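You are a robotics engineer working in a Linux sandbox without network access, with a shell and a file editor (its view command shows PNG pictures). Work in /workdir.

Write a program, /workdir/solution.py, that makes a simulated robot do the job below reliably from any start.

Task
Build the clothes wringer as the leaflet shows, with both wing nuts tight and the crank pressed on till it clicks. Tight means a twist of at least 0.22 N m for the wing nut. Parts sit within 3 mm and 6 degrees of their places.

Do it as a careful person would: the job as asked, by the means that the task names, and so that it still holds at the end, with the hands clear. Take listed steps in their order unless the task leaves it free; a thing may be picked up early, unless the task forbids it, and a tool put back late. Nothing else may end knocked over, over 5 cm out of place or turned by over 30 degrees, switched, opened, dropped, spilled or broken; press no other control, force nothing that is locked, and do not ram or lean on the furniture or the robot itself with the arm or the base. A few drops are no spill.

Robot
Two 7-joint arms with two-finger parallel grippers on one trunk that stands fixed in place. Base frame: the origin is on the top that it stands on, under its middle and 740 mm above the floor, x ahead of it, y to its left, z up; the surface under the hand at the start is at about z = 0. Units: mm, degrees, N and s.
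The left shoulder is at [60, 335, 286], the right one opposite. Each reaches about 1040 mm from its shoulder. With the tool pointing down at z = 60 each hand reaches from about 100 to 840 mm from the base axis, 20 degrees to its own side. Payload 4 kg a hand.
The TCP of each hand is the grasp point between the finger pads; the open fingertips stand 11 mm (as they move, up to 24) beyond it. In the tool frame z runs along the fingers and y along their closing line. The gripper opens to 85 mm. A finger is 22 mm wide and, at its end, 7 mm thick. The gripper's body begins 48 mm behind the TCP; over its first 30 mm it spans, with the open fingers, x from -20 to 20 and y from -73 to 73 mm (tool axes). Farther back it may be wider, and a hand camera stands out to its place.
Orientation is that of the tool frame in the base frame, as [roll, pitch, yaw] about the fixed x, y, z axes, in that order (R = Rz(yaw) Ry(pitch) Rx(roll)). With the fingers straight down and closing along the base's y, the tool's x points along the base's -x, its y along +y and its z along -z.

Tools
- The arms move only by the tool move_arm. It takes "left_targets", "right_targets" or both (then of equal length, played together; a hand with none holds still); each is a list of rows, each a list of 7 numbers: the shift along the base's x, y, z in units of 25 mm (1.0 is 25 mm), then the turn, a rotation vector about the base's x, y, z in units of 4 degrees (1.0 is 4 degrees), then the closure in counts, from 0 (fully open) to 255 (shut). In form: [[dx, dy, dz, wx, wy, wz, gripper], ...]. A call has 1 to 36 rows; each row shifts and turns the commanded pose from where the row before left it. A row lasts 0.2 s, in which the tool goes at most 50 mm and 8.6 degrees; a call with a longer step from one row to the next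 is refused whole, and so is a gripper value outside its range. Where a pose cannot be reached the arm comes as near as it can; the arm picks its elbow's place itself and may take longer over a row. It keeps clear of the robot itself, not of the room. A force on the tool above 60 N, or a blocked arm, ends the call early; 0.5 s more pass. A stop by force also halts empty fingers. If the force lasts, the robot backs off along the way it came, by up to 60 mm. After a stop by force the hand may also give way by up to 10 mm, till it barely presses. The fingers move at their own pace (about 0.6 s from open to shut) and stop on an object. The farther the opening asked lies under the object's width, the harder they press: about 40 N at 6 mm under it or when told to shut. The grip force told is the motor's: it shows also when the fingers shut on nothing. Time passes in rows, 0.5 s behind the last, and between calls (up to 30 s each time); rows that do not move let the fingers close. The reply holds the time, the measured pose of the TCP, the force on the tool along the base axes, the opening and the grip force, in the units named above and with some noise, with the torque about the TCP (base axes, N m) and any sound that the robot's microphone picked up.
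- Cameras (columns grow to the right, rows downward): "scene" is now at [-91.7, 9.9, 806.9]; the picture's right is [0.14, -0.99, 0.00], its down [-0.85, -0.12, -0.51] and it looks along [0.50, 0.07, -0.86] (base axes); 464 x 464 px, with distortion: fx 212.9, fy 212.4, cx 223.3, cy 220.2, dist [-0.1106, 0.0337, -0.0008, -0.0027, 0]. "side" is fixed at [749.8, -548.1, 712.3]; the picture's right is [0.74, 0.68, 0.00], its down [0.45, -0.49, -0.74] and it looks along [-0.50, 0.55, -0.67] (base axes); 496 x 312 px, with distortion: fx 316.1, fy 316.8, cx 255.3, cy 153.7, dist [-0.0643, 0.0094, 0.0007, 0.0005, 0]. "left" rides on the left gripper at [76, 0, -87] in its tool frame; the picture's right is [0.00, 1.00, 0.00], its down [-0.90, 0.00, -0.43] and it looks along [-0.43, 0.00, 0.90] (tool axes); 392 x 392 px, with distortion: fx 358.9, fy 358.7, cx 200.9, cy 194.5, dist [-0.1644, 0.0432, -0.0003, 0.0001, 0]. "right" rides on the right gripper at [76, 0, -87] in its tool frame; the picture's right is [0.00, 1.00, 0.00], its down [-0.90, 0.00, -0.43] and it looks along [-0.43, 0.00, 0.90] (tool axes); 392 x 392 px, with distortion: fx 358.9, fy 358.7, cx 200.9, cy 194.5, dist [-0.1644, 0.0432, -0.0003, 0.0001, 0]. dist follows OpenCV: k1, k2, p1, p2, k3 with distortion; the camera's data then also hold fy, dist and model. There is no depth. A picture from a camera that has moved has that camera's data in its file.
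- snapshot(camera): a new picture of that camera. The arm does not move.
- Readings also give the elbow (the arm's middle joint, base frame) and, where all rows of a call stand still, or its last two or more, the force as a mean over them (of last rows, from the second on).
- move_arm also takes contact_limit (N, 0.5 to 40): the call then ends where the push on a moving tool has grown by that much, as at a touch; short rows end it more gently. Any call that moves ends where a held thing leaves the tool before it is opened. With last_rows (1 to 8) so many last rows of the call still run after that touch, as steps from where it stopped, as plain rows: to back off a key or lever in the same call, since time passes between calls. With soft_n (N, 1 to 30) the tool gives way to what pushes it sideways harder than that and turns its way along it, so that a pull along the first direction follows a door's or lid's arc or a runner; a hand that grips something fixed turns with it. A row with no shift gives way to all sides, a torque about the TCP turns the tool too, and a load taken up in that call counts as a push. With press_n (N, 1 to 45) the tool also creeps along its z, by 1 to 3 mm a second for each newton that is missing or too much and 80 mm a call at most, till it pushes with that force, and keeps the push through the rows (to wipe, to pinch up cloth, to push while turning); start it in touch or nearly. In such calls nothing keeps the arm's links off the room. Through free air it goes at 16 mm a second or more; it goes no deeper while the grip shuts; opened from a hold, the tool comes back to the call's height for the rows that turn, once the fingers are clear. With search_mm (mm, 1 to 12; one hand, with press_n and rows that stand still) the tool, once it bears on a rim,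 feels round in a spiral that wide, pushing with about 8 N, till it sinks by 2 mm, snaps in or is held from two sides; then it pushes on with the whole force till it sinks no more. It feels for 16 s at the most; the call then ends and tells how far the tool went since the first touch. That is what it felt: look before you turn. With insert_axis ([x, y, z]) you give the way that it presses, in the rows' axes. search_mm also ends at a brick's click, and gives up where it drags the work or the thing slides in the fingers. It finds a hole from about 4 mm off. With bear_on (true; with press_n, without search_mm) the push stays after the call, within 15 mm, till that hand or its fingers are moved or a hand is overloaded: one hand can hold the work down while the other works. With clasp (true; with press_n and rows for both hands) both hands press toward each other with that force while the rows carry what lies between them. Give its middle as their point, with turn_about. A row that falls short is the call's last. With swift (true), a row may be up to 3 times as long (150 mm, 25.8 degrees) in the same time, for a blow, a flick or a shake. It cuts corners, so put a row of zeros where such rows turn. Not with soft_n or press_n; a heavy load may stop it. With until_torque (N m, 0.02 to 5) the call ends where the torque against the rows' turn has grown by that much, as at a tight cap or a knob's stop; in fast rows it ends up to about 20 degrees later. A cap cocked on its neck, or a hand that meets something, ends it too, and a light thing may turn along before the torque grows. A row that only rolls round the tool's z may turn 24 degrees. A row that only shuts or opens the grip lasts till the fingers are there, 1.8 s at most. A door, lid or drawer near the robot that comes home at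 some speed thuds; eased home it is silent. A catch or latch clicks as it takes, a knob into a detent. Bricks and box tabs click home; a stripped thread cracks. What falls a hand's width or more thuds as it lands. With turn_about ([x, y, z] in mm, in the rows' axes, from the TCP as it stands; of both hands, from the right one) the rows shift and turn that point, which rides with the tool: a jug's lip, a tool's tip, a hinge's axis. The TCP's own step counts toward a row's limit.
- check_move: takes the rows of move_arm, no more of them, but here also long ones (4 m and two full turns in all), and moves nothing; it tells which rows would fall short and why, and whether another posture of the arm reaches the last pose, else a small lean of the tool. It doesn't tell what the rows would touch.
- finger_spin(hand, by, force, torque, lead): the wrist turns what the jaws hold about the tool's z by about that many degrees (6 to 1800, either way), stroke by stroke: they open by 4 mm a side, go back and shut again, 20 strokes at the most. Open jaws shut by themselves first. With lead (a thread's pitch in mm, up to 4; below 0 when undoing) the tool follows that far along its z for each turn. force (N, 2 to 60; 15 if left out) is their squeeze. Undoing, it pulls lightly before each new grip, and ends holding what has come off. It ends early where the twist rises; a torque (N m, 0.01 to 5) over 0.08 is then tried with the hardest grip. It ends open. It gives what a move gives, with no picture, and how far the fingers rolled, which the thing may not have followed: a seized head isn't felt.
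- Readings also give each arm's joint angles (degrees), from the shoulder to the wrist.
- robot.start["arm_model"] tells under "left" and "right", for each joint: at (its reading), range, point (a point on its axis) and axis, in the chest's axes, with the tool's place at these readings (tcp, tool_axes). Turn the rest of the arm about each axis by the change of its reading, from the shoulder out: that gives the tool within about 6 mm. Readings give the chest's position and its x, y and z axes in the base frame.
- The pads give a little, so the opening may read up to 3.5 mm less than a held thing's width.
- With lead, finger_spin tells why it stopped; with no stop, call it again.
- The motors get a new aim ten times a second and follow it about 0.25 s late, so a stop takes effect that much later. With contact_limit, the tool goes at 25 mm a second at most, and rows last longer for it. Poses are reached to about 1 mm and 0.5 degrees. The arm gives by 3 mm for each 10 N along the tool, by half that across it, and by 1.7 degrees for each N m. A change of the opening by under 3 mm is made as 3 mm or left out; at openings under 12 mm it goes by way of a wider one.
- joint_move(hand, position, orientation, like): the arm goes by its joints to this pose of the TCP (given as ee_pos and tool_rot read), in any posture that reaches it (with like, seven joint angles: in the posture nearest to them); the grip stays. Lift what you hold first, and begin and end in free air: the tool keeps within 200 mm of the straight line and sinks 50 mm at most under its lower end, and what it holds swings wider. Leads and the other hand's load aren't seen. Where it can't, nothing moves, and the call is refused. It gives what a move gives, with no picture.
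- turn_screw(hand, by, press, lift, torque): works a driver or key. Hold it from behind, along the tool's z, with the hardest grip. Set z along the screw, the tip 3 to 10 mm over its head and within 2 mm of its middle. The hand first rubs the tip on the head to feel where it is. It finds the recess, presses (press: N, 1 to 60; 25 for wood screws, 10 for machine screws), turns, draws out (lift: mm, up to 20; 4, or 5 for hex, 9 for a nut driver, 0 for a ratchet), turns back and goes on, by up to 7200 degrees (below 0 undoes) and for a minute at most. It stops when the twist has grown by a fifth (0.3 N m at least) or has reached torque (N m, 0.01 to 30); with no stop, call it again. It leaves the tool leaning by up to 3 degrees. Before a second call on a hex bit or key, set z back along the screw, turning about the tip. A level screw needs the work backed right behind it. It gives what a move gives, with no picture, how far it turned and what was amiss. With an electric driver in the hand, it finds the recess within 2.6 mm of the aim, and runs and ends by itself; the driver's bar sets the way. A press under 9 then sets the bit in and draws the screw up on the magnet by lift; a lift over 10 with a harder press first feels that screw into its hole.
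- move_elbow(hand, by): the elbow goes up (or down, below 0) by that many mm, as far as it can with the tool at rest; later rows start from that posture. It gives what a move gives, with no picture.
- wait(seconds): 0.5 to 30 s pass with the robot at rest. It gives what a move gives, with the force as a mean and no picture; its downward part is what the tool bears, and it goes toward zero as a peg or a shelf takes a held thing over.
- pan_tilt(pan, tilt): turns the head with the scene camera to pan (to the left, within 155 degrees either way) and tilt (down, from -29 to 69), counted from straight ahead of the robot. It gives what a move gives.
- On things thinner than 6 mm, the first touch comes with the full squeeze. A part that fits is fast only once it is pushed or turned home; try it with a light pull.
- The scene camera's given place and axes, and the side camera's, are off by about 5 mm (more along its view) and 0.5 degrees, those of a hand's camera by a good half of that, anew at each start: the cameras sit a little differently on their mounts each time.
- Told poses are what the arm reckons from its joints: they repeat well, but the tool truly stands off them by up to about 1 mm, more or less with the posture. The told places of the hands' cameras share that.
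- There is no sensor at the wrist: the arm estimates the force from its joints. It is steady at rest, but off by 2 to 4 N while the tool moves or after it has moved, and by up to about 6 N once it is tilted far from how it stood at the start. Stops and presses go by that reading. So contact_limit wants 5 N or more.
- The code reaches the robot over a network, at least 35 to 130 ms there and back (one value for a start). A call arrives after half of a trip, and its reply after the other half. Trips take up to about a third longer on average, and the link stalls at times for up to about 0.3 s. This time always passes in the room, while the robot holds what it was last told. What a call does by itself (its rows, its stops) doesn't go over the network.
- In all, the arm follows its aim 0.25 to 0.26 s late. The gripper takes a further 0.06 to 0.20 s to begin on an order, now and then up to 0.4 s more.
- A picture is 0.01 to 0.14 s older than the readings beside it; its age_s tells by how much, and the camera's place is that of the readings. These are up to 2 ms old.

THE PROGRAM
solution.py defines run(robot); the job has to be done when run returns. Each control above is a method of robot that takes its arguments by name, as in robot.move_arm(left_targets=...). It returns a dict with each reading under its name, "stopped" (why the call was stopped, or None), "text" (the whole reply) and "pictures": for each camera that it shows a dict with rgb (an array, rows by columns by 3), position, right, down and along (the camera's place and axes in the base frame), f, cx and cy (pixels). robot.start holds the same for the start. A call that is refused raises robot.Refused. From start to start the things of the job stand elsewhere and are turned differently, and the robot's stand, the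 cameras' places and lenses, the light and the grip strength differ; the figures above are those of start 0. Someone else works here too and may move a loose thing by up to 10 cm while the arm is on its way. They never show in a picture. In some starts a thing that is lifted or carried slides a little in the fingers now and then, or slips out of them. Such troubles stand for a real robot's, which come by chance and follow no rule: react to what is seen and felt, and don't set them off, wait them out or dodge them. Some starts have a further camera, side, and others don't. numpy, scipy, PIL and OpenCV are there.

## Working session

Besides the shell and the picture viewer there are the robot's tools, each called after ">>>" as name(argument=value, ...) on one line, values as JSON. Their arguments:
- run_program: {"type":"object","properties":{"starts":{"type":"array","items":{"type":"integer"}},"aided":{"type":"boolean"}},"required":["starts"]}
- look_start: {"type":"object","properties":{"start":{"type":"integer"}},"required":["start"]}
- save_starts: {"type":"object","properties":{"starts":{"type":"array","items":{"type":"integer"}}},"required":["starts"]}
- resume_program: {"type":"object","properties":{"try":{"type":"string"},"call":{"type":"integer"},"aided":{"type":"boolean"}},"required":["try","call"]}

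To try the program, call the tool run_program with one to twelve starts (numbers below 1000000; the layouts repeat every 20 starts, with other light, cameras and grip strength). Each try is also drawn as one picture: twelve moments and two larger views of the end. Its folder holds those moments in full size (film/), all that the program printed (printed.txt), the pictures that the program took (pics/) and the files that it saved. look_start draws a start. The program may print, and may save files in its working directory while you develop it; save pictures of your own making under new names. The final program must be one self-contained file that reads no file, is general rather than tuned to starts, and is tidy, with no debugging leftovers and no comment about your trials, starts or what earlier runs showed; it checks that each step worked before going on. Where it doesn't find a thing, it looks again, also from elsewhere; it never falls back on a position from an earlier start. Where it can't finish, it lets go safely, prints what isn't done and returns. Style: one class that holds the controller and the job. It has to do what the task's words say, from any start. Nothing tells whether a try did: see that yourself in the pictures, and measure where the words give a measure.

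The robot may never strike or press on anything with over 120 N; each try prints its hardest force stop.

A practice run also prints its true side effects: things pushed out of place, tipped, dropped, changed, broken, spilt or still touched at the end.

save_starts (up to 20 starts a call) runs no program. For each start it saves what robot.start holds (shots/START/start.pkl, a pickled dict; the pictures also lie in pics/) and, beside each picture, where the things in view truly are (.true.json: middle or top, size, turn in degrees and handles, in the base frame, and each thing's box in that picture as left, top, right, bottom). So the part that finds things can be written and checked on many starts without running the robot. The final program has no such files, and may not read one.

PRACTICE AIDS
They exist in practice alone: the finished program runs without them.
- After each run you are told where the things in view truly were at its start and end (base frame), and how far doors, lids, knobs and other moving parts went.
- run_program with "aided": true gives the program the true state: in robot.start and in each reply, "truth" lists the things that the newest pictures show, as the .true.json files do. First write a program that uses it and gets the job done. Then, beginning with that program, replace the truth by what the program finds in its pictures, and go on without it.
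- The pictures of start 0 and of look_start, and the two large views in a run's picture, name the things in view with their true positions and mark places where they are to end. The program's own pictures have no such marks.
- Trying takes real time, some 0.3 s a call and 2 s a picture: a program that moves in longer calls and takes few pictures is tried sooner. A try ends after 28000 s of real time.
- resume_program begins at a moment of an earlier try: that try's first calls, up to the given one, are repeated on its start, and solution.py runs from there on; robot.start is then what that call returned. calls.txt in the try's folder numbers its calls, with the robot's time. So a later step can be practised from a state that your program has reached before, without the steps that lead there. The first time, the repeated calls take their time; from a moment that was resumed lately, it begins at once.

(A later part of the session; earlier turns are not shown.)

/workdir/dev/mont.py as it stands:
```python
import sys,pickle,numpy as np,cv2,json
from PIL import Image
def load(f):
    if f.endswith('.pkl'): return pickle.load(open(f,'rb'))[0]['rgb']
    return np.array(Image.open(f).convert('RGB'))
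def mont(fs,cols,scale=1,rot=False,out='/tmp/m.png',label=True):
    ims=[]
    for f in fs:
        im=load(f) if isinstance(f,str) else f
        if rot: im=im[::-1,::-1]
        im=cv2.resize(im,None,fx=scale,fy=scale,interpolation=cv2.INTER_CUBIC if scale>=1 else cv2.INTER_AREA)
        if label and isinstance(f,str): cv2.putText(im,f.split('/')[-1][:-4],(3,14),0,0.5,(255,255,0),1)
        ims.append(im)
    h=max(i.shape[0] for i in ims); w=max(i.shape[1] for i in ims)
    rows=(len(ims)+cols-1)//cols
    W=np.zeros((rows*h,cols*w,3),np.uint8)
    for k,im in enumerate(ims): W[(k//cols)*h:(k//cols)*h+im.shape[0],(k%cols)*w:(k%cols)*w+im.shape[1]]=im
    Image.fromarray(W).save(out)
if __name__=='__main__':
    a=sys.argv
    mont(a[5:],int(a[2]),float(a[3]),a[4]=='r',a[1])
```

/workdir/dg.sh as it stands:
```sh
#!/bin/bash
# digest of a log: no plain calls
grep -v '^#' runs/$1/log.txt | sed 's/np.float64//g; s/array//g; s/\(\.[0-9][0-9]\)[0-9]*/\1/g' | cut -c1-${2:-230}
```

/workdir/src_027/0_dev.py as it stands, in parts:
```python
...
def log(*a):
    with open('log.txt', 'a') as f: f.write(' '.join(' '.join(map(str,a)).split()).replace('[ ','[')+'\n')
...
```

```bash
cd /workdir && for s in 24 66 30 32 36 38; do echo "== $s"; awk '/KEEP wing nut/{f=1} f' runs/027_start$s/log.txt | grep -v '^#' | sed 's/np.float64//g; s/array//g; s/\(\.[0-9]\)[0-9]*/\1/g' | grep -E '^(near|held|POKE|TROUBLE)' | grep -v 't0 d' | cut -c1-140 | head -16; done
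```

```text
== 24
POKE wing nut [0. 0.] 10.2
POKE wing nut [0. 0.] -0.5
near [0.3 1.4 0.0] [214.4 -36.3 11.9] [19.4 70.5 -0.7] 0.8 TRUE [224.0, -30.0, 13.0] y126.0 t90 d[-0.1 1.1 -0.0]
near [-0.5 -0.1 1.6] [213.8 -36.4 13.6] [19.7 70.2 -1.0] 0.8 TRUE [224.0, -30.0, 13.0] y126.0 t90 d[-0.8 -0.3 0.5]
near [3.3 -6.2 -0.0] [215.3 -40.1 13.6] [17.8 72.1 -0.1] 0.7 TRUE [225.0, -34.0, 13.0] y124.0 t90 d[-0.4 -0.5 -0.0]
near [2.3 -5.2 0.0] [216.1 -43.1 13.6] [-0.0 88.8 1.1] 0.4 TRUE [227.0, -39.0, 13.0] y121.0 t90 d[-2.0 -0.6 -0.2]
TROUBLE wing nut the fingers missed it
TROUBLE wing nut no hand can get at it
TROUBLE wing nut no hand can get at it
TROUBLE wing nut no hand can get at it
TROUBLE wing nut no hand can get at it
TROUBLE wing nut no hand can get at it
== 66
POKE wing nut [0. 0.] -0.5
near [-0.0 0.0 0.3] [191.6 37.8 12.2] [-17.8 72.1 -0.1] 0.8 TRUE [193.0, 50.0, 13.0] y174.0 t90 d[-0.2 0.6 0.6]
near [0.2 0.4 0.6] [191.8 38.3 12.9] [-18.9 71.0 -0.6] 0.9 TRUE [193.0, 50.0, 13.0] y174.0 t90 d[0.0 0.0 0.1]
near [-0.4 -0.2 0. ] [194.4 37.7 12.9] [19.2 70.7 0.2] 0.9 TRUE [195.0, 49.0, 13.0] y176.0 t90 d[0.1 -0.0 -0.2]
near [-3. 0.1 0.0] [188.3 38.1 12.9] [-18.9 71.0 -0.2] 0.9 TRUE [189.0, 49.0, 13.0] y176.0 t90 d[0.1 0.0 -0.5]
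near [-4.8 -1.7 0.0] [186.5 36.0 12.9] [-9.9 77.3 -7.6] 0.4 TRUE [187.0, 50.0, 12.0] y177.0 t122 d[-0.7 5.5 3.4]
TROUBLE wing nut the fingers missed it
near [0.2 0.4 0.0] [187.8 36.4 11.9] [-0.3 80.2 -9.7] 0.7 TRUE [189.0, 48.0, 12.0] y169.0 t122 d[1. 6.3 0.8 ]
near [0.3 1.6 5.8 ] [188.1 38.1 17.7] [1.5 58.3 -31.5] 0.8 TRUE [189.0, 48.0, 12.0] y169.0 t122 d[1.0 0.3 -0.0]
TROUBLE wing nut the fingers missed it
near [-0.3 -0.4 0.2] [186.9 35.4 12.1] [10.4 75.2 -10.3] 0.4 TRUE [189.0, 48.0, 12.0] y169.0 t122 d[1.5 6.1 1.8]
near [1.2 2.5 6.1] [188.1 38.0 18.2] [-2.2 59.0 -30.8] 0.8 TRUE [189.0, 48.0, 12.0] y169.0 t122 d[1.0 -0.0 0.2]
TROUBLE wing nut the fingers missed it
near [-0.3 -0.6 0.0] [187.2 34.9 11.9] [-9.8 80.0 -1.4 ] 0.6 TRUE [189.0, 48.0, 12.0] y169.0 t122 d[-0.3 6.2 3.2]
near [-0.2 0.0 -1.8] [187. 35.0 10.1] [-6.8 82.3 -3.5 ] 0.5 TRUE [189.0, 48.0, 12.0] y169.0 t122 d[-0.4 8.1 2.8]
held [-3.7 1.7 0.5 4.5 4.1 3.6] seen [-3.7 1.7 0.3 4.5 4.4 3.6] 0.5 0.5 TRUE [190.0, 48.0, 12.0] y169.0 t122 d[-1.7 8.0 3.2]
== 30
POKE wing nut [0. 0.] 0.2
near [2.3 -2.1 0.4] [146.1 -44.9 12.4] [18.5 71.4 0. ] 0.9 TRUE [147.0, -32.0, 13.0] y178.0 t90 d[-0.2 0.7 1.4]
near [0.2 0.5 0.8] [146.4 -44.3 13.2] [18.6 71.3 -0.3] 0.9 TRUE [147.0, -32.0, 13.0] y178.0 t90 d[-0.2 -0.1 0.9 ]
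near [0.3 -0.7 0.0] [143.8 -45.0 13.2] [-3.1 86.8 0.6] 0.9 TRUE [144.0, -32.0, 13.0] y178.0 t90 d[0.2 -0.2 1.5]
held [0.7 -0.9 -0.4 -2.3 0.8 0.2] seen [0.9 -0.9 -0.5 -2.3 0.4 0.2] 0.9 0.9 TRUE [143.0, -34.0, 13.0] y179.0 t90 d[0.2 -0.2 1.0]
POKE wing nut [0. 0.] -0.6
near [0.4 0.2 1.0] [159.7 -88.5 15.9] [5.8 83.1 3.5] 0.8 TRUE [184.0, -123.0, 17.0] y1.0 t85 d[-0.0 1.0 0.4]
near [-0.4 -0.7 1.2] [159.3 -89.3 17.1] [5.6 81.5 6.2] 0.8 TRUE [184.0, -123.0, 17.0] y1.0 t85 d[-0.9 -0.0 -0.1 ]
held [-0.2 -0.8 0.5 -2.3 0.4 1.6 ] seen [-0.3 -0.8 0.6 -2.3 0.5 1.6] 0.8 0.8 TRUE [184.0, -123.0, 17.0] y1.0 t85 d[-1.5 0. -0.2]
POKE crank [0. 0.] 10.4
POKE crank [0. 0.] 3.7
== 32
POKE wing nut [0. 0.] -0.2
near [-0.1 -0.6 0.2] [207.1 73.9 12.1] [-15.9 74.0 0.0] 0.9 TRUE [203.0, 85.0, 13.0] y-162.0 t90 d[0.3 0.9 0.3]
near [-0.1 0.6 1.0] [207.0 74.5 13.2] [-17.9 72.0 -0.5] 0.9 TRUE [203.0, 85.0, 13.0] y-162.0 t90 d[0.6 -0.0 -0.3]
near [0.8 0.1 0.0] [210.5 75.6 13.2] [2.4 87.5 -0.4 ] 0.9 TRUE [207.0, 86.0, 13.0] y-162.0 t90 d[0.1 -0.2 -0.5]
TROUBLE wing nut the fingers missed it
near [0.7 -0.9 0.4] [203.1 69.2 12.3] [-16.7 73.2 -0.5] 0.9 TRUE [197.0, 80.0, 13.0] y-151.0 t90 d[0.0 0.6 0.8]
near [-0.1 0.2 0.3] [203.0 69.4 12.7] [-17.6 72.3 -0.8 ] 0.9 TRUE [197.0, 80.0, 13.0] y-151.0 t90 d[0.1 0.3 0.6]
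near [-2.7 -5.3 0.0] [202.7 65.4 12.8] [-4.2 85.7 0.2] 0.8 TRUE [196.0, 76.0, 13.0] y-146.0 t90 d[-0.2 0.1 1.0]
TROUBLE wing nut the fingers missed it
near [2.5 0.9 0.2] [211.6 62.9 12.1] [-15.6 74.3 -0.3] 0.8 TRUE [200.0, 68.0, 13.0] y-115.0 t90 d[0.1 0.9 1.1]
near [-0.4 0.4 0.9] [211.1 63.3 13.1] [-18.1 71.8 -0.2] 0.8 TRUE [200.0, 68.0, 13.0] y-115.0 t90 d[0.5 0.0 0.5]
near [-2.8 -6.9 -0.0] [209.5 59.0 13.1] [-18.7 71.3 -0.3] 0.8 TRUE [199.0, 63.0, 13.0] y-113.0 t90 d[0.4 0.0 -0.2]
near [0.3 -8.1 0.0] [211.0 53.5 13.1] [-12.3 77.6 -0.8] 0.6 TRUE [200.0, 58.0, 13.0] y-110.0 t90 d[-0.3 -0.2 0.4]
near [0.1 -3.3 0.0] [211.9 51.9 13.2] [1.0 88.9 0.2] 0.9 TRUE [200.0, 56.0, 13.0] y-108.0 t90 d[-0.1 -0.2 1.1]
TROUBLE wing nut the fingers missed it
TROUBLE wing nut no hand can get at it
== 36
POKE wing nut [0. 0.] 0.0
near [-1.7 -0.4 -0.1] [155.2 1.4 11.7] [17.9 69.5 -9.3] 0.7 TRUE [165.0, -6.0, 9.0] y51.0 t90 d[-0.4 -2.5 1.2]
near [0.5 -0.5 -2.8] [155.7 0.9 8.8] [18.9 71.0 -0.6] 0.8 TRUE [165.0, -6.0, 9.0] y51.0 t90 d[0.4 -0.0 0.0]
near [-4.0 -5.0 -0.0] [153.5 -1.8 8.8] [19.8 70.1 -0.9] 0.8 TRUE [163.0, -9.0, 9.0] y51.0 t90 d[0.4 -0.0 0.3]
near [-2.0 -3.1 -0. ] [153.4 -2.6 8.8] [19.4 70.5 -0.8] 0.8 TRUE [163.0, -10.0, 9.0] y50.0 t90 d[0.5 -0.0 0.5]
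near [-2.3 -2.8 -0. ] [153.0 -3.1 8.8] [19.8 70.1 -1.2] 0.8 TRUE [163.0, -10.0, 9.0] y50.0 t90 d[1.1 -0.2 0.5]
TROUBLE wing nut the fingers missed it
near [-0.8 -2.7 -0.3 ] [152.1 -7.4 11.6] [21.0 68.9 -0.8] 0.8 TRUE [159.0, -14.0, 9.0] y47.0 t90 d[-1.1 -2.4 -1.9]
near [-1.7 1.3 -3. ] [150.3 -6.1 8.6] [18.8 71.1 -0.7] 0.8 TRUE [159.0, -14.0, 9.0] y47.0 t90 d[0.2 0.2 0.1]
near [-2.1 -2.6 -0.0] [150.2 -6.6 8.6] [18.3 71.6 -0.3] 0.8 TRUE [159.0, -14.0, 9.0] y47.0 t90 d[0.6 0.1 -0.0]
near [-2.7 -2.6 0.0] [149.4 -7.1 8.6] [18.3 71.6 -0.4] 0.8 TRUE [158.0, -14.0, 9.0] y47.0 t90 d[0.9 0.0 -0.6]
near [-2.3 -2.5 0. ] [149.1 -7.5 8.6] [18.3 71.6 -0.6] 0.8 TRUE [158.0, -15.0, 9.0] y46.0 t90 d[0.8 0.0 0.0]
TROUBLE wing nut the fingers missed it
near [1.9 -1.4 -0.6 ] [145.2 -13.2 11.3] [20.2 69.6 -1.5] 0.7 TRUE [151.0, -21.0, 9.0] y34.0 t90 d[-0.4 -2.3 -1.7]
near [-0.9 1.0 -2.1] [144.3 -12.1 9.2] [19.2 70.7 -0.6 ] 0.8 TRUE [151.0, -21.0, 9.0] y34.0 t90 d[0.5 -0.4 -0.4]
near [-3.1 -2. -0.0] [143.6 -12.4 9.1] [19.3 70.6 -0.3 ] 0.9 TRUE [150.0, -21.0, 9.0] y34.0 t90 d[0.4 -0.3 -0.9]
== 38
POKE wing nut [0. 0.] -0.7
near [0.7 -0.5 0.6] [215.8 9.7 12.4] [-17.1 72.8 0.2] 0.9 TRUE [208.0, 19.0, 13.0] y-136.0 t90 d[-0.9 0.2 0.6]
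near [-0.4 0.5 1.1] [215.3 10.2 13.6] [-18.4 71.6 -0.2] 0.9 TRUE [208.0, 19.0, 13.0] y-136.0 t90 d[-0.5 -0.8 -0.0]
near [-2.1 -3.1 -0.0] [215.2 9.0 13.6] [-18.9 71.1 -0.0] 0.9 TRUE [208.0, 18.0, 13.0] y-136.0 t90 d[-0.7 -0.9 -0.0]
near [-2.0 -2.2 -0.0] [215.3 8.8 13.5] [-18.4 71.5 -0.2] 0.9 TRUE [208.0, 18.0, 13.0] y-136.0 t90 d[-0.8 -0.9 0.1]
near [1.9 0.7 0.0] [219.3 11.5 13.6] [10.2 79.7 0.5] 0.8 TRUE [211.0, 21.0, 13.0] y-135.0 t90 d[-0.8 -0.5 1.0]
TROUBLE wing nut the fingers missed it
near [0.0 -1.6 0.1] [221.8 7.5 12.0] [13.3 73.8 -8.9] 0.8 TRUE [214.0, 18.0, 13.0] y-136.0 t90 d[-1.3 1.5 1.3]
near [-0.7 1.5 0.7] [221.0 9.0 12.8] [14.6 75.3 -0.3] 0.8 TRUE [214.0, 18.0, 13.0] y-136.0 t90 d[-1.0 0.4 -0.1]
near [-1.4 -4.1 0.0] [218.0 3.3 12.8] [-17.7 72.1 -1.6 ] 0.8 TRUE [211.0, 12.0, 13.0] y-136.0 t90 d[-0.9 -0.1 -0.3]
near [-0.4 -1.4 0. ] [219.6 3.7 12.8] [-9.5 78.7 -6.0] 0.5 TRUE [212.0, 14.0, 12.0] y-136.0 t122 d[-2.4 5.1 2.4 ]
near [-1.0 -0.9 -0.0] [219.6 3.8 12.8] [-3.6 82.2 -6.7] 0.6 TRUE [212.0, 14.0, 12.0] y-136.0 t122 d[-1.8 5.4 2.2]
TROUBLE wing nut the fingers met something
near [0.5 0.0 0.1] [220.6 4.4 12.1 ] [-0.7 80.5 -9.4] 0.7 TRUE [212.0, 14.0, 12.0] y-136.0 t122 d[-0.5 6.4 2.0]
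near [-1.4 1.3 6.5] [219.1 5.7 18.6] [-1.2 58.4 -31.4] 0.7 TRUE [212.0, 14.0, 12.0] y-136.0 t122 d[-0.5 0.0 1.2]
TROUBLE wing nut the fingers missed it
```

```bash
cd /workdir && ls shots | tr '\n' ' '; cat dev/lib.py; cat tab.py | head -30; ls runs/027_start24 | head -30 | tr '\n' ' '
```

```text
0 1 10 11 12 13 14 15 16 17 18 19 2 3 4 5 6 7 8 9 import sys,pickle,json,glob,os,time
sys.path.insert(0,'/workdir/dev')
from mont import mont
import re
_src=''.join(open(f'/workdir/src/{f}').read() for f in ('1_geo.py','0_dev.py','2_parts.py','3_vis.py'))
exec(_src)
def log(*a): print(*a)
SETS=['/workdir/runs/006_start3','/workdir/runs/006_start16']+[f'/workdir/runs/007_start{s}' for s in (12,25,49,77,104,131)]
NOMINAL=np.eye(4); NOMINAL[:3,:3]=np.array([[0,1,0],[-np.cos(np.radians(25.5)),0,-np.sin(np.radians(25.5))],[-np.sin(np.radians(25.5)),0,np.cos(np.radians(25.5))]]).T; NOMINAL[:3,3]=[76,0,-87]
CAL=pickle.load(open('/workdir/dev/cal.pkl','rb'))
TABLE={D+h[:4]:tint(np.median(np.vstack([pickle.load(open(f'{D}/{h}_s{i}.pkl','rb'))[0]['rgb'].reshape(-1,3) for i in (0,1)]),0)) for D in SETS for h in SIDE}
def V(f,cal=None):
    p,o=pickle.load(open(f,'rb'))[:2]
    tool=camera_of(p)@inv(NOMINAL)
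    v=make_view(p,tool,NOMINAL if cal is None else NOMINAL@nudge(cal[3:9]),85,TABLE.get(f.rsplit('/',1)[0]+f.rsplit('/',1)[1][:4],np.array([.22,-.33,4.8]))); v.name=f; v.truth=o.get('truth'); return v
def L(D,h,n,cal=True): return V(f'{D}/{h}_{n}.pkl' if os.path.exists(f'{D}/{h}_{n}.pkl') else f'{D}/{n}.pkl',CAL[D,h] if cal else None)
def O(f):
    """a view saved by overlay"""
    d=pickle.load(open(f,'rb'))
    v=make_view(dict(rgb=d['rgb'],f=d['focal'][0],fy=d['focal'][1],cx=d['centre'][0],cy=d['centre'][1],dist=d['dist']),d['tool'],inv(d['tool'])@d['camera'],d.get('opening',85),d.get('table',np.array([.22,-.33,4.8]))); v.poses=d['poses']; v.name=f; return v
def truth(d,name=None): return [t for t in json.load(open(d+'/truth.json')) if name in (None,t['name'])]
def draw(view,items,scale=3,crop=None,raw=False,gain=1.0):
    im=cv2.resize((view.rgb*gain).clip(0,255).astype(np.uint8),None,fx=scale,fy=scale,interpolation=cv2.INTER_CUBIC)
    allp=[]
    for it in items:
        _,px,nn=seen_edges(view,*it)
        allp.append(px)
        if not raw:
            for q in px: cv2.circle(im,tuple(int(round(x)) for x in (q+0.5)*scale-0.5),1,(0,255,255),-1)
    if crop:
        c=(np.vstack(allp).min(0)+np.vstack(allp).max(0))/2*scale if sum(map(len,allp)) else np.array(im.shape[1::-1])/2
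        im=cv2.getRectSubPix(im,(crop,crop),tuple(np.round(c)))
    return im[::-1,::-1].copy()
def ortho(view,pose,u,v,res=6,grid=10,gain=1.0):
    U,W=np.meshgrid(np.arange(u[0],u[1],1/res),np.arange(v[1],v[0],-1/res))
    im=sample(view.rgb,project(view,apply(pose,np.stack([U,W,0*U],-1)))); im=(im*gain).clip(0,255).astype(np.uint8)
    for a in range(int(np.ceil(u[0]/grid))*grid,int(u[1]),grid):
        x=int(round((a-u[0])*res)); im[::6,x]=(0,255,255); cv2.putText(im,str(a),(x+2,12),0,0.4,(255,255,255),1)
    for b in range(int(np.ceil(v[0]/grid))*grid+grid*(v[0]%grid==0),int(v[1]),grid):
        y=int(round((v[1]-b)*res)); im[y,::6]=(0,255,255); cv2.putText(im,str(b),(0,y-2),0,0.4,(255,255,255),1)
    return im
import json,glob,pickle
for s in range(20):
    th={}
    for f in sorted(glob.glob(f'shots/{s}/pics/*.true.json')):
        for t in json.load(open(f))['things']:
            th[(t['name'],tuple(t['centre']))]=t
    d=pickle.load(open(f'shots/{s}/start.pkl','rb'))
    print('==',s,list(d['pictures']),d['head pan, tilt'],d['left_ee_pos'],d['right_ee_pos'],d['chest position'],[ (c,p['rgb'].shape[:2],p['f']) for c,p in d['pictures'].items()])
    print('; '.join(f"{k[0].replace('wringer ','')} {[int(x) for x in k[1]]} y{int(t['yaw'])} t{t['tilt']}" for k,t in sorted(th.items())))
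calls.txt film film.png log.txt o057_survey0.jpg o057_survey0.pkl o057_survey1.jpg o057_survey1.pkl o057_survey2.jpg o057_survey2.pkl o057_survey3.jpg o057_survey3.pkl o057_survey4.jpg o057_survey4.pkl o061_inspect.jpg o061_inspect.pkl o069_near.jpg o069_near.pkl o073_near.jpg o073_near.pkl o076_held.jpg o076_held.pkl o082_aim.jpg o082_aim.pkl o086_aim.jpg o086_aim.pkl o093_seated.jpg o093_seated.pkl o098_inspect.jpg o098_inspect.pkl 
```

```bash
cd /workdir && python3 - <<'E'
import re,glob
fs=[]
for s in ('027_start24','027_start66','027_start30','027_start32','027_start36','027_start38'):
    t=open(f'runs/{s}/log.txt').read().split('\n')
    last=None
    for i,l in enumerate(t):
        m=re.match(r'#(\d+) snap',l)
        if m: last=int(m[1])
        if l.startswith('near') and 't90' in l and 'crank' not in l:
            fs.append(f'runs/{s}/o{last:03d}_near.jpg'); break
print(' '.join(fs)); open('/tmp/fs','w').write(' '.join(fs))
E
python3 dev/mont.py /tmp/m.png 3 0.65 n $(cat /tmp/fs); python3 - <<'E'
import json,glob
for s in range(20):
    th={}
    for f in sorted(glob.glob(f'/workdir/shots/{s}/pics/*.true.json')):
        for t in json.load(open(f))['things']:
            th[(t['name'],tuple(t['centre']))]=t
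    print(s,'; '.join(f"{k[0].replace('wringer ','')} {[int(x) for x in k[1]]} y{int(t['yaw'])} t{t['tilt']}" for k,t in sorted(th.items()) if any(w in k[0] for w in ('nut','frame')) or k[0]=='wringer crank'), [k[0] for k in th if 'tray' in k[0]][:0])
E
```

```text
runs/027_start24/o182_near.jpg runs/027_start66/o184_near.jpg runs/027_start30/o173_near.jpg runs/027_start32/o179_near.jpg runs/027_start36/o186_near.jpg runs/027_start38/o240_near.jpg
0 wing nut [177, 88, 16] y0 t0; wing nut [177, 160, 16] y0 t0; crank [178, -9, 17] y0 t85; frame [385, 101, 101] y-4 t0 []
1 wing nut [177, 138, 16] y0 t0; wing nut [177, 210, 16] y0 t0; crank [178, 41, 17] y0 t85; frame [327, 132, 101] y101 t0 []
2 wing nut [236, 86, 16] y-2 t0; wing nut [238, 158, 16] y-2 t0; crank [234, -11, 17] y-2 t85; frame [393, 77, 101] y-78 t0 []
3 wing nut [156, 70, 13] y175 t90; wing nut [197, 155, 16] y-3 t0; crank [188, -14, 17] y-4 t85; frame [343, 42, 101] y-97 t0 []
4 wing nut [203, 44, 16] y-2 t0; wing nut [222, -27, 13] y126 t90; crank [197, -125, 17] y-3 t85; frame [343, -82, 101] y-96 t0 []
5 wing nut [186, 200, 16] y2 t0; wing nut [200, 141, 13] y-74 t90; crank [193, 31, 17] y2 t85; frame [349, 118, 101] y-92 t0 []
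6 wing nut [177, 160, 16] y0 t0; wing nut [195, 50, 13] y173 t90; crank [178, -9, 17] y0 t85; frame [327, 52, 101] y-85 t0 []
7 wing nut [227, 38, 16] y0 t0; wing nut [227, 110, 16] y0 t0; crank [228, -59, 17] y0 t85; frame [371, 28, 101] y-85 t0 []
8 wing nut [177, 38, 16] y0 t0; wing nut [177, 110, 16] y0 t0; crank [178, -59, 17] y0 t85; frame [331, -4, 101] y-82 t0 []
9 wing nut [144, -47, 13] y177 t90; wing nut [177, 60, 16] y0 t0; crank [178, -109, 17] y0 t85; frame [319, -60, 101] y-80 t0 []
10 wing nut [147, -32, 13] y178 t90; wing nut [181, 47, 16] y1 t0; crank [185, -122, 17] y1 t85; frame [324, -6, 101] y-89 t0 []
11 wing nut [177, 60, 16] y0 t0; wing nut [207, -34, 13] y-73 t90; crank [178, -109, 17] y0 t85; frame [336, -50, 101] y-90 t0 []
12 wing nut [203, 85, 13] y-162 t90; wing nut [227, 160, 16] y0 t0; crank [228, -9, 17] y0 t85; frame [424, 120, 101] y-167 t0 []
13 wing nut [244, 197, 16] y-2 t0; wing nut [267, 116, 13] y-145 t90; crank [238, 28, 17] y-3 t85; frame [397, 105, 101] y-100 t0 []
14 wing nut [227, 38, 16] y0 t0; wing nut [227, 110, 16] y0 t0; crank [228, -59, 17] y0 t85; frame [396, 21, 101] y-94 t0 []
15 wing nut [238, 107, 16] y1 t0; wing nut [261, 25, 13] y128 t90; crank [241, -62, 17] y0 t85; frame [389, 1, 101] y95 t0 []
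16 wing nut [165, -6, 9] y51 t90; wing nut [227, 60, 16] y0 t0; crank [228, -109, 17] y0 t85; frame [361, -64, 101] y-94 t0 []
17 wing nut [198, -14, 13] y-83 t90; wing nut [227, 60, 16] y0 t0; crank [228, -109, 17] y0 t85; frame [368, -40, 101] y-85 t0 []
18 wing nut [210, 21, 13] y-136 t90; wing nut [227, 110, 16] y0 t0; crank [228, -59, 17] y0 t85; frame [378, 22, 101] y-87 t0 []
19 wing nut [227, 110, 16] y0 t0; wing nut [258, 17, 13] y90 t90; crank [228, -59, 17] y0 t85; frame [388, -16, 101] y-102 t0 []
```

View /tmp/m.png

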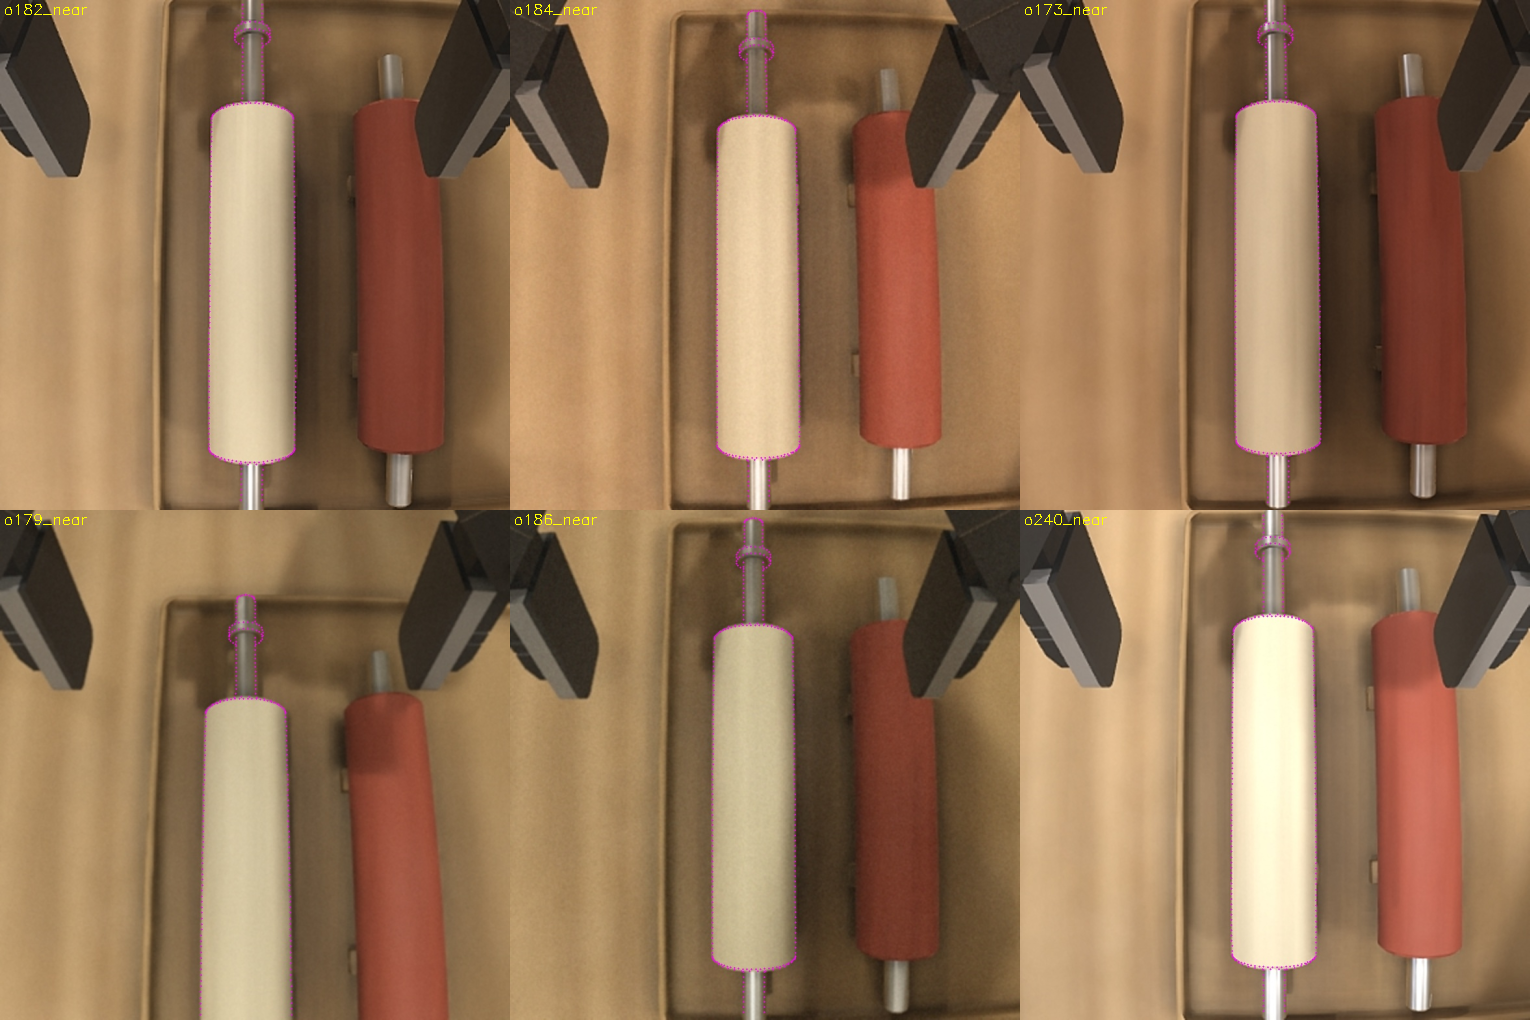

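```bash
cd /workdir && python3 - <<'E'
import re,glob
fs=[]
for s in ('027_start24','027_start66','027_start30','027_start32','027_start36','027_start38'):
    t=open(f'runs/{s}/log.txt').read().split('\n')
    last=None; on=False
    for i,l in enumerate(t):
        m=re.match(r'#(\d+) snap',l)
        if m: last=int(m[1])
        on|='KEEP wing nut' in l
        if on and l.startswith('near') and 't90' in l:
            fs.append(f'runs/{s}/o{last:03d}_near.jpg'); break
print(' '.join(fs)); open('/tmp/fs','w').write(' '.join(fs))
E
python3 dev/mont.py /tmp/m.png 3 0.65 n $(cat /tmp/fs)
```

```text
runs/027_start24/o514_near.jpg runs/027_start66/o522_near.jpg runs/027_start30/o501_near.jpg runs/027_start32/o517_near.jpg runs/027_start36/o503_near.jpg runs/027_start38/o607_near.jpg
```

View /tmp/m.png

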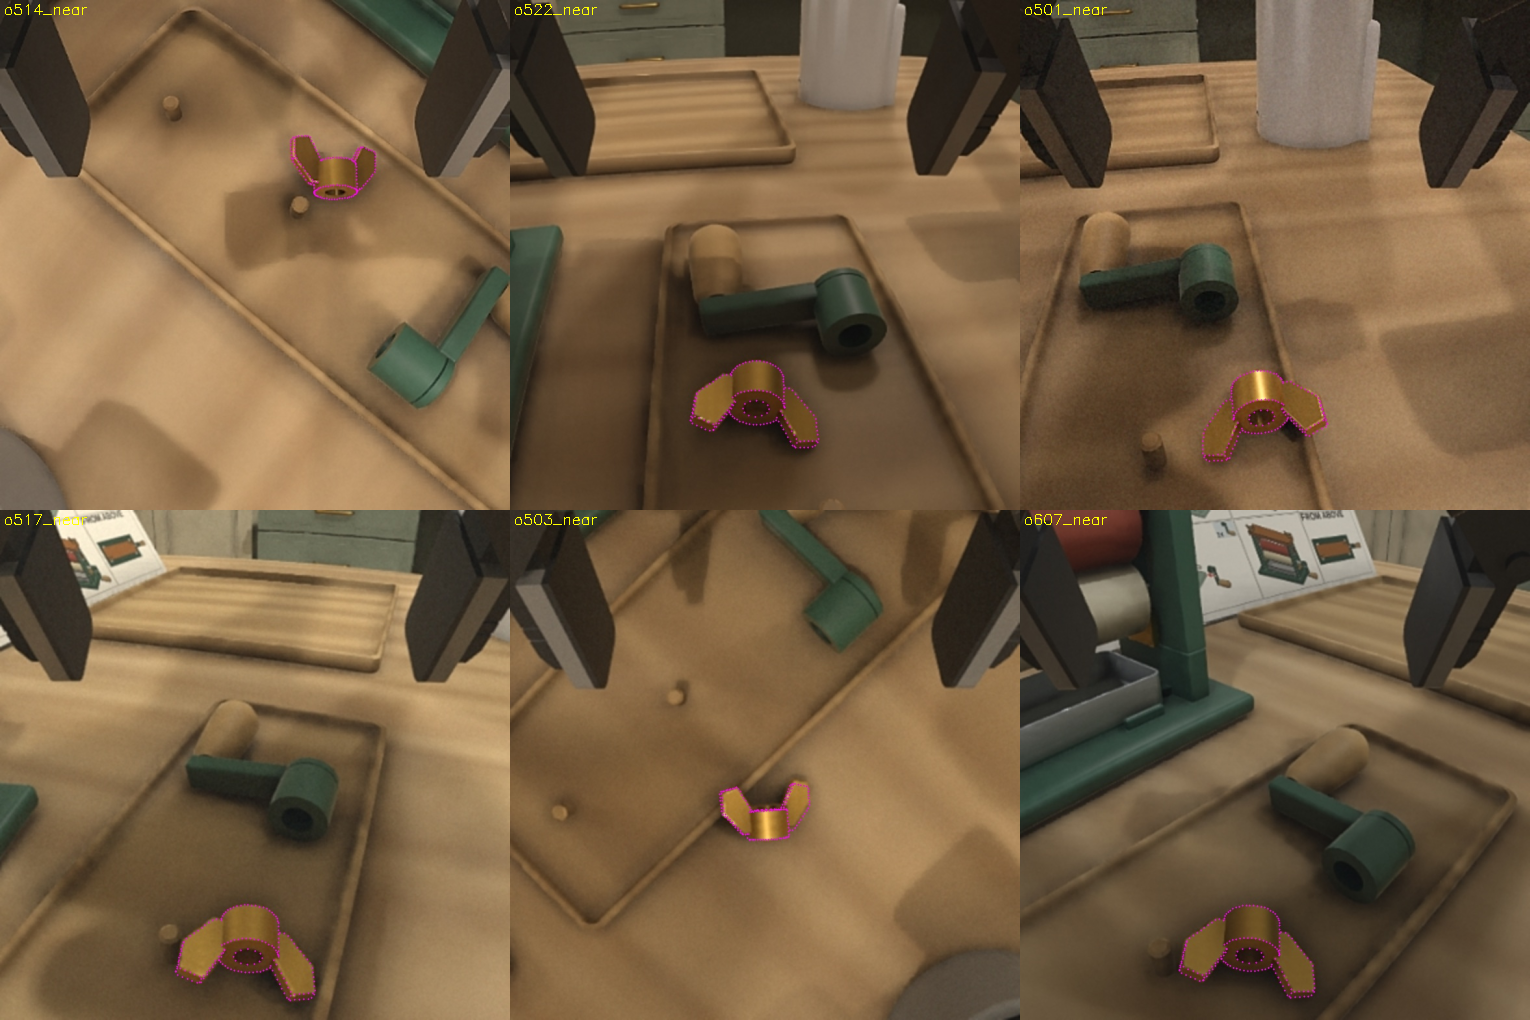

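```bash
cd /workdir && for s in 45 38; do echo == $s; grep -n "slipped" runs/027_start$s/log.txt | head -3; n=$(grep -n "slipped" runs/027_start$s/log.txt | head -1 | cut -d: -f1); sed -n "$((n-8)),$((n+1))p" runs/027_start$s/log.txt | sed 's/ j \[[^]]*\]//' | cut -c1-420; done; grep -h "SLID" runs/02[3-7]*/log.txt | cut -c1-150; grep -l "slipped out" runs/*/log.txt
```

```text
== 45
358:TROUBLE pressure block it slipped out of the fingers
near [-0.26 -0.05 0.54] [292.92 -150.78 17.97] [0.01 0.01 89.99] 0.89 TRUE [294.0, -150.0, 18.0] y51.0 t0 d[1.28 -0.36 0.03]
#264 t511/592 13 l {'contact_limit': 8} [287.2 -145.3 46.8] [179.9 -9.8 -38.7] F [1.1 -1.2 -0.8] T [0.14 0.12 0.16] o 37.7 0.0
#265 t513/594 3 l [287.1 -145.3 46.7] [-179.7 -10.1 -38.7] F [0.42 -1.6 0.89] T [0.15 0.09 0.05] o 25.5 27.6
#266 snap left
held [0.55 -0.2 -0.39 -0.24 -0.21 0.03] seen [-0.15 -0.14 0.85 -0.21 -0.14 0.05] 0.83 0.87 TRUE [294.0, -151.0, 18.0] y51.0 t0 d[0.5 -0.51 0.03]
#267 t515/597 7 l [287. -145.4 77. ] [-179.7 -10.1 -38.7] F [0.4 -1.6 -1.9] T [0.11 0.13 -0.17] o 25.5 28.1
#268 t518/600 10 l [286.5 -145.2 289.6] [-179.7 -10.1 -38.7] F [-0.1 -0.1 0.7] T [-0.21 -0.06 0.05] o 25.5 27.7
#269 t520/603 12 l [413. 209.8 289.8] [179.8 -10.1 -1.9] F [1.4 -2. 0.6] T [0.05 0.13 0.1 ] o 17.9 0.2 stopped in row 12 (left hand): the held thing left the tool; the commanded pose is now the measured one ['heard: thud, thud']
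TROUBLE pressure block it slipped out of the fingers
#270 t522/605 3 l [412.8 210.2 289.8] [179.9 -10.1 -2. ] F [1.57 -1.76 0.28] T [0.05 0.12 -0.09] o 29.1 0.0 ['heard: thud, thud, thud, thud']
== 38
202:TROUBLE bearing block it slipped out of the fingers
near [0.06 -0.1 0.74] [297.31 -255.45 14.81] [-0.01 -0.01 89.99] 0.85 TRUE [299.0, -255.0, 15.0] y-90.0 t0 d[-0.45 1.69 0.19]
#148 t281/347 13 r {'contact_limit': 8} [305.5 -255.4 41.2] [-179.9 10. 0.3] F [-1. -1.1 1. ] T [0.15 -0.17 0.07] o 36.6 0.0
#149 t283/349 3 r [305.5 -255.5 41.2] [-180. 10. 0.3] F [-0.91 -1.24 1.04] T [0.15 -0.15 0.07] o 25.5 24.2
#150 snap right
held [1.04 0.13 0.85 -0.15 -0.03 -0.49] seen [0.95 0.14 1.2 -0.16 -0.34 -0.5 ] 0.83 0.83 TRUE [299.0, -256.0, 15.0] y-90.0 t0 d[-0.42 2.53 0.2 ]
#151 t285/352 6 r [305.8 -255.5 71.1] [-179.9 10. 0.3] F [0.2 -1.2 0.8] T [0.2 0.04 0.09] o 25.5 24.0
#152 t287/356 10 r [305.6 -255.8 289.8] [-179.9 10. 0.3] F [0.1 -1.1 -0.3] T [0.22 -0.02 0.17] o 25.5 24.4
#153 t290/359 27 r [304.1 -185. 289.8] [-178.3 0.6 72. ] F [0.9 -0.3 1. ] T [-0.07 0.05 0.09] o 17.8 0.1 stopped in row 11 (right hand): the held thing left the tool; the commanded pose is now the measured one ['heard: thud']
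TROUBLE bearing block it slipped out of the fingers
#154 t291/361 3 r [304.3 -184.7 290. ] [-178.3 0.5 71.8] F [-0.02 -0.84 0.15] T [0.04 -0.09 0.14] o 28.9 0.0
watch SLID 4.51 0.38 0.6 TRUE [264.0, -169.0, 262.0] y-96.0 t8 d[-1.16 1.27 0.73]
watch SLID 1.9 0.59 0.76 TRUE [273.0, -74.0, 275.0] y-6.0 t89 d[-0.34 -0.62 0.16]
watch SLID 3.35 0.54 0.84 TRUE [285.0, 19.0, 258.0] y-97.0 t1 d[-1.09 0.6 -0.06]
watch SLID 1.54 0.62 0.78 TRUE [355.0, 11.0, 189.0] y-97.0 t0 d[-0.98 1.26 0.58]
watch SLID 5.37 0.37 0.92 TRUE [274.0, -74.0, 265.0] y84.0 t4 d[0.6 0.81 -1.05]
watch SLID 2.16 0.69 0.84 TRUE [253.0, -8.0, 276.0] y1.0 t90 d[0.67 0.36 1.15]
watch SLID 2.18 0.69 0.82 TRUE [252.0, 87.0, 259.0] y91.0 t2 d[0.69 -1.83 0.53]
watch SLID 6.3 0.33 0.76 TRUE [297.0, 174.0, 71.0] y-178.0 t98 d[-2.14 -0.61 -1.35]
watch SLID 1.42 0.72 0.86 TRUE [377.0, 41.0, 101.0] y3.0 t90 d[-0.41 -0.89 1.06]
runs/023_start12/log.txt
runs/023_start26/log.txt
runs/027_start38/log.txt
runs/027_start45/log.txt
```

```bash
cd /workdir && ./dg.sh 027_start38 150 | grep -A22 -m1 "slipped" | grep -E "bearing|TROUBLE|missing"; for r in $(grep -l "slipped out" runs/*/log.txt); do echo $r; grep -B3 -m2 "slipped out" $r | grep '^#' | sed 's/ j \[[^]]*\]//' | cut -c1-330; done 2>/dev/null | head -40
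```

```text
TROUBLE bearing block it slipped out of the fingers
found bearing block [316.45 -236.87 14. ] -111 [0. -0. 1.] 1.42
missing []
SEATED bearing block False [3.69 -0.12 0.29 0.01 -0.02 -0.01] 0.78 0.01 TRUE [318.0, -238.0, 15.0] y68.0 t0 d[-165.11 71.37 -41.24]
SEATED bearing block False [4.41 0.16 0.3 -0.02 0.06 0.01] 0.76 0.01 TRUE [318.0, -238.0, 15.0] y68.0 t0 d[-165.74 71.16 -41.46]
inspect bearing block [((1.52), ([317.19, -237.56, 14.02]), 69, ([-0., 0., 1.])), ((1.52), ([317.19, -237.56, 14.02]), -111, ([0., -0., 1.])), ((1.18)
plan bearing block 0.8 right ((0.24), (0.00), ((0.55), 44), ([-0. , -8.2 , 25.85, 7.85, 7.85, -89.75]), (-21.39), (-177.26))
runs/023_start12/log.txt
#319 t579/650 6 l [351.7 -206. 75.9] [179.9 -10. -0.2] F [0.4 -0.6 -0.1] T [0.1 0.12 -0.01] o 25.5 29.1
#320 t581/653 10 l [352. -205.5 290. ] [-179.7 -10.1 -0.3] F [0.5 -0.1 -0.1] T [-0.04 0.15 0.06] o 25.5 28.8
#321 t584/657 13 l [322.3 79.1 289.4] [179.6 -8.7 -57.8] F [0.4 -1. 0.3] T [0.23 0.13 0.15] o 18.3 0.1 stopped in row 10 (left hand): the held thing left the tool; the commanded pose is now the measured one ['heard: thud']
runs/023_start26/log.txt
#228 t425/458 6 l [257.1 -204.7 70. ] [-179.9 -9.7 178.9] F [0. -1.2 -1.7] T [0.21 -0.01 -0.05] o 25.6 27.6
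#229 t427/461 10 l [257.2 -204.6 290.1] [-179.8 -9.7 179. ] F [0.2 0.7 -1.3] T [0.19 0.03 -0.03] o 16.6 0.0 stopped in row 10 (left hand): the held thing left the tool; the commanded pose is now the measured one ['heard: thud']
#292 t539/574 6 l [202.6 -223.2 70. ] [-180. -9.8 -4.3] F [1.4 0.4 -0.3] T [0.11 0.16 0.01] o 25.6 27.0
#293 t541/577 10 l [202.1 -223.5 252.6] [-180. -9.8 -4.3] F [0.9 0.9 -0.2] T [0. 0.05 0.01] o 17.6 0.0 stopped in row 8 (left hand): the held thing left the tool; the commanded pose is now the measured one ['heard: thud']
runs/027_start38/log.txt
#151 t285/352 6 r [305.8 -255.5 71.1] [-179.9 10. 0.3] F [0.2 -1.2 0.8] T [0.2 0.04 0.09] o 25.5 24.0
#152 t287/356 10 r [305.6 -255.8 289.8] [-179.9 10. 0.3] F [0.1 -1.1 -0.3] T [0.22 -0.02 0.17] o 25.5 24.4
#153 t290/359 27 r [304.1 -185. 289.8] [-178.3 0.6 72. ] F [0.9 -0.3 1. ] T [-0.07 0.05 0.09] o 17.8 0.1 stopped in row 11 (right hand): the held thing left the tool; the commanded pose is now the measured one ['heard: thud']
runs/027_start45/log.txt
#267 t515/597 7 l [287. -145.4 77. ] [-179.7 -10.1 -38.7] F [0.4 -1.6 -1.9] T [0.11 0.13 -0.17] o 25.5 28.1
#268 t518/600 10 l [286.5 -145.2 289.6] [-179.7 -10.1 -38.7] F [-0.1 -0.1 0.7] T [-0.21 -0.06 0.05] o 25.5 27.7
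#269 t520/603 12 l [413. 209.8 289.8] [179.8 -10.1 -1.9] F [1.4 -2. 0.6] T [0.05 0.13 0.1 ] o 17.9 0.2 stopped in row 12 (left hand): the held thing left the tool; the commanded pose is now the measured one ['heard: thud, thud']
```

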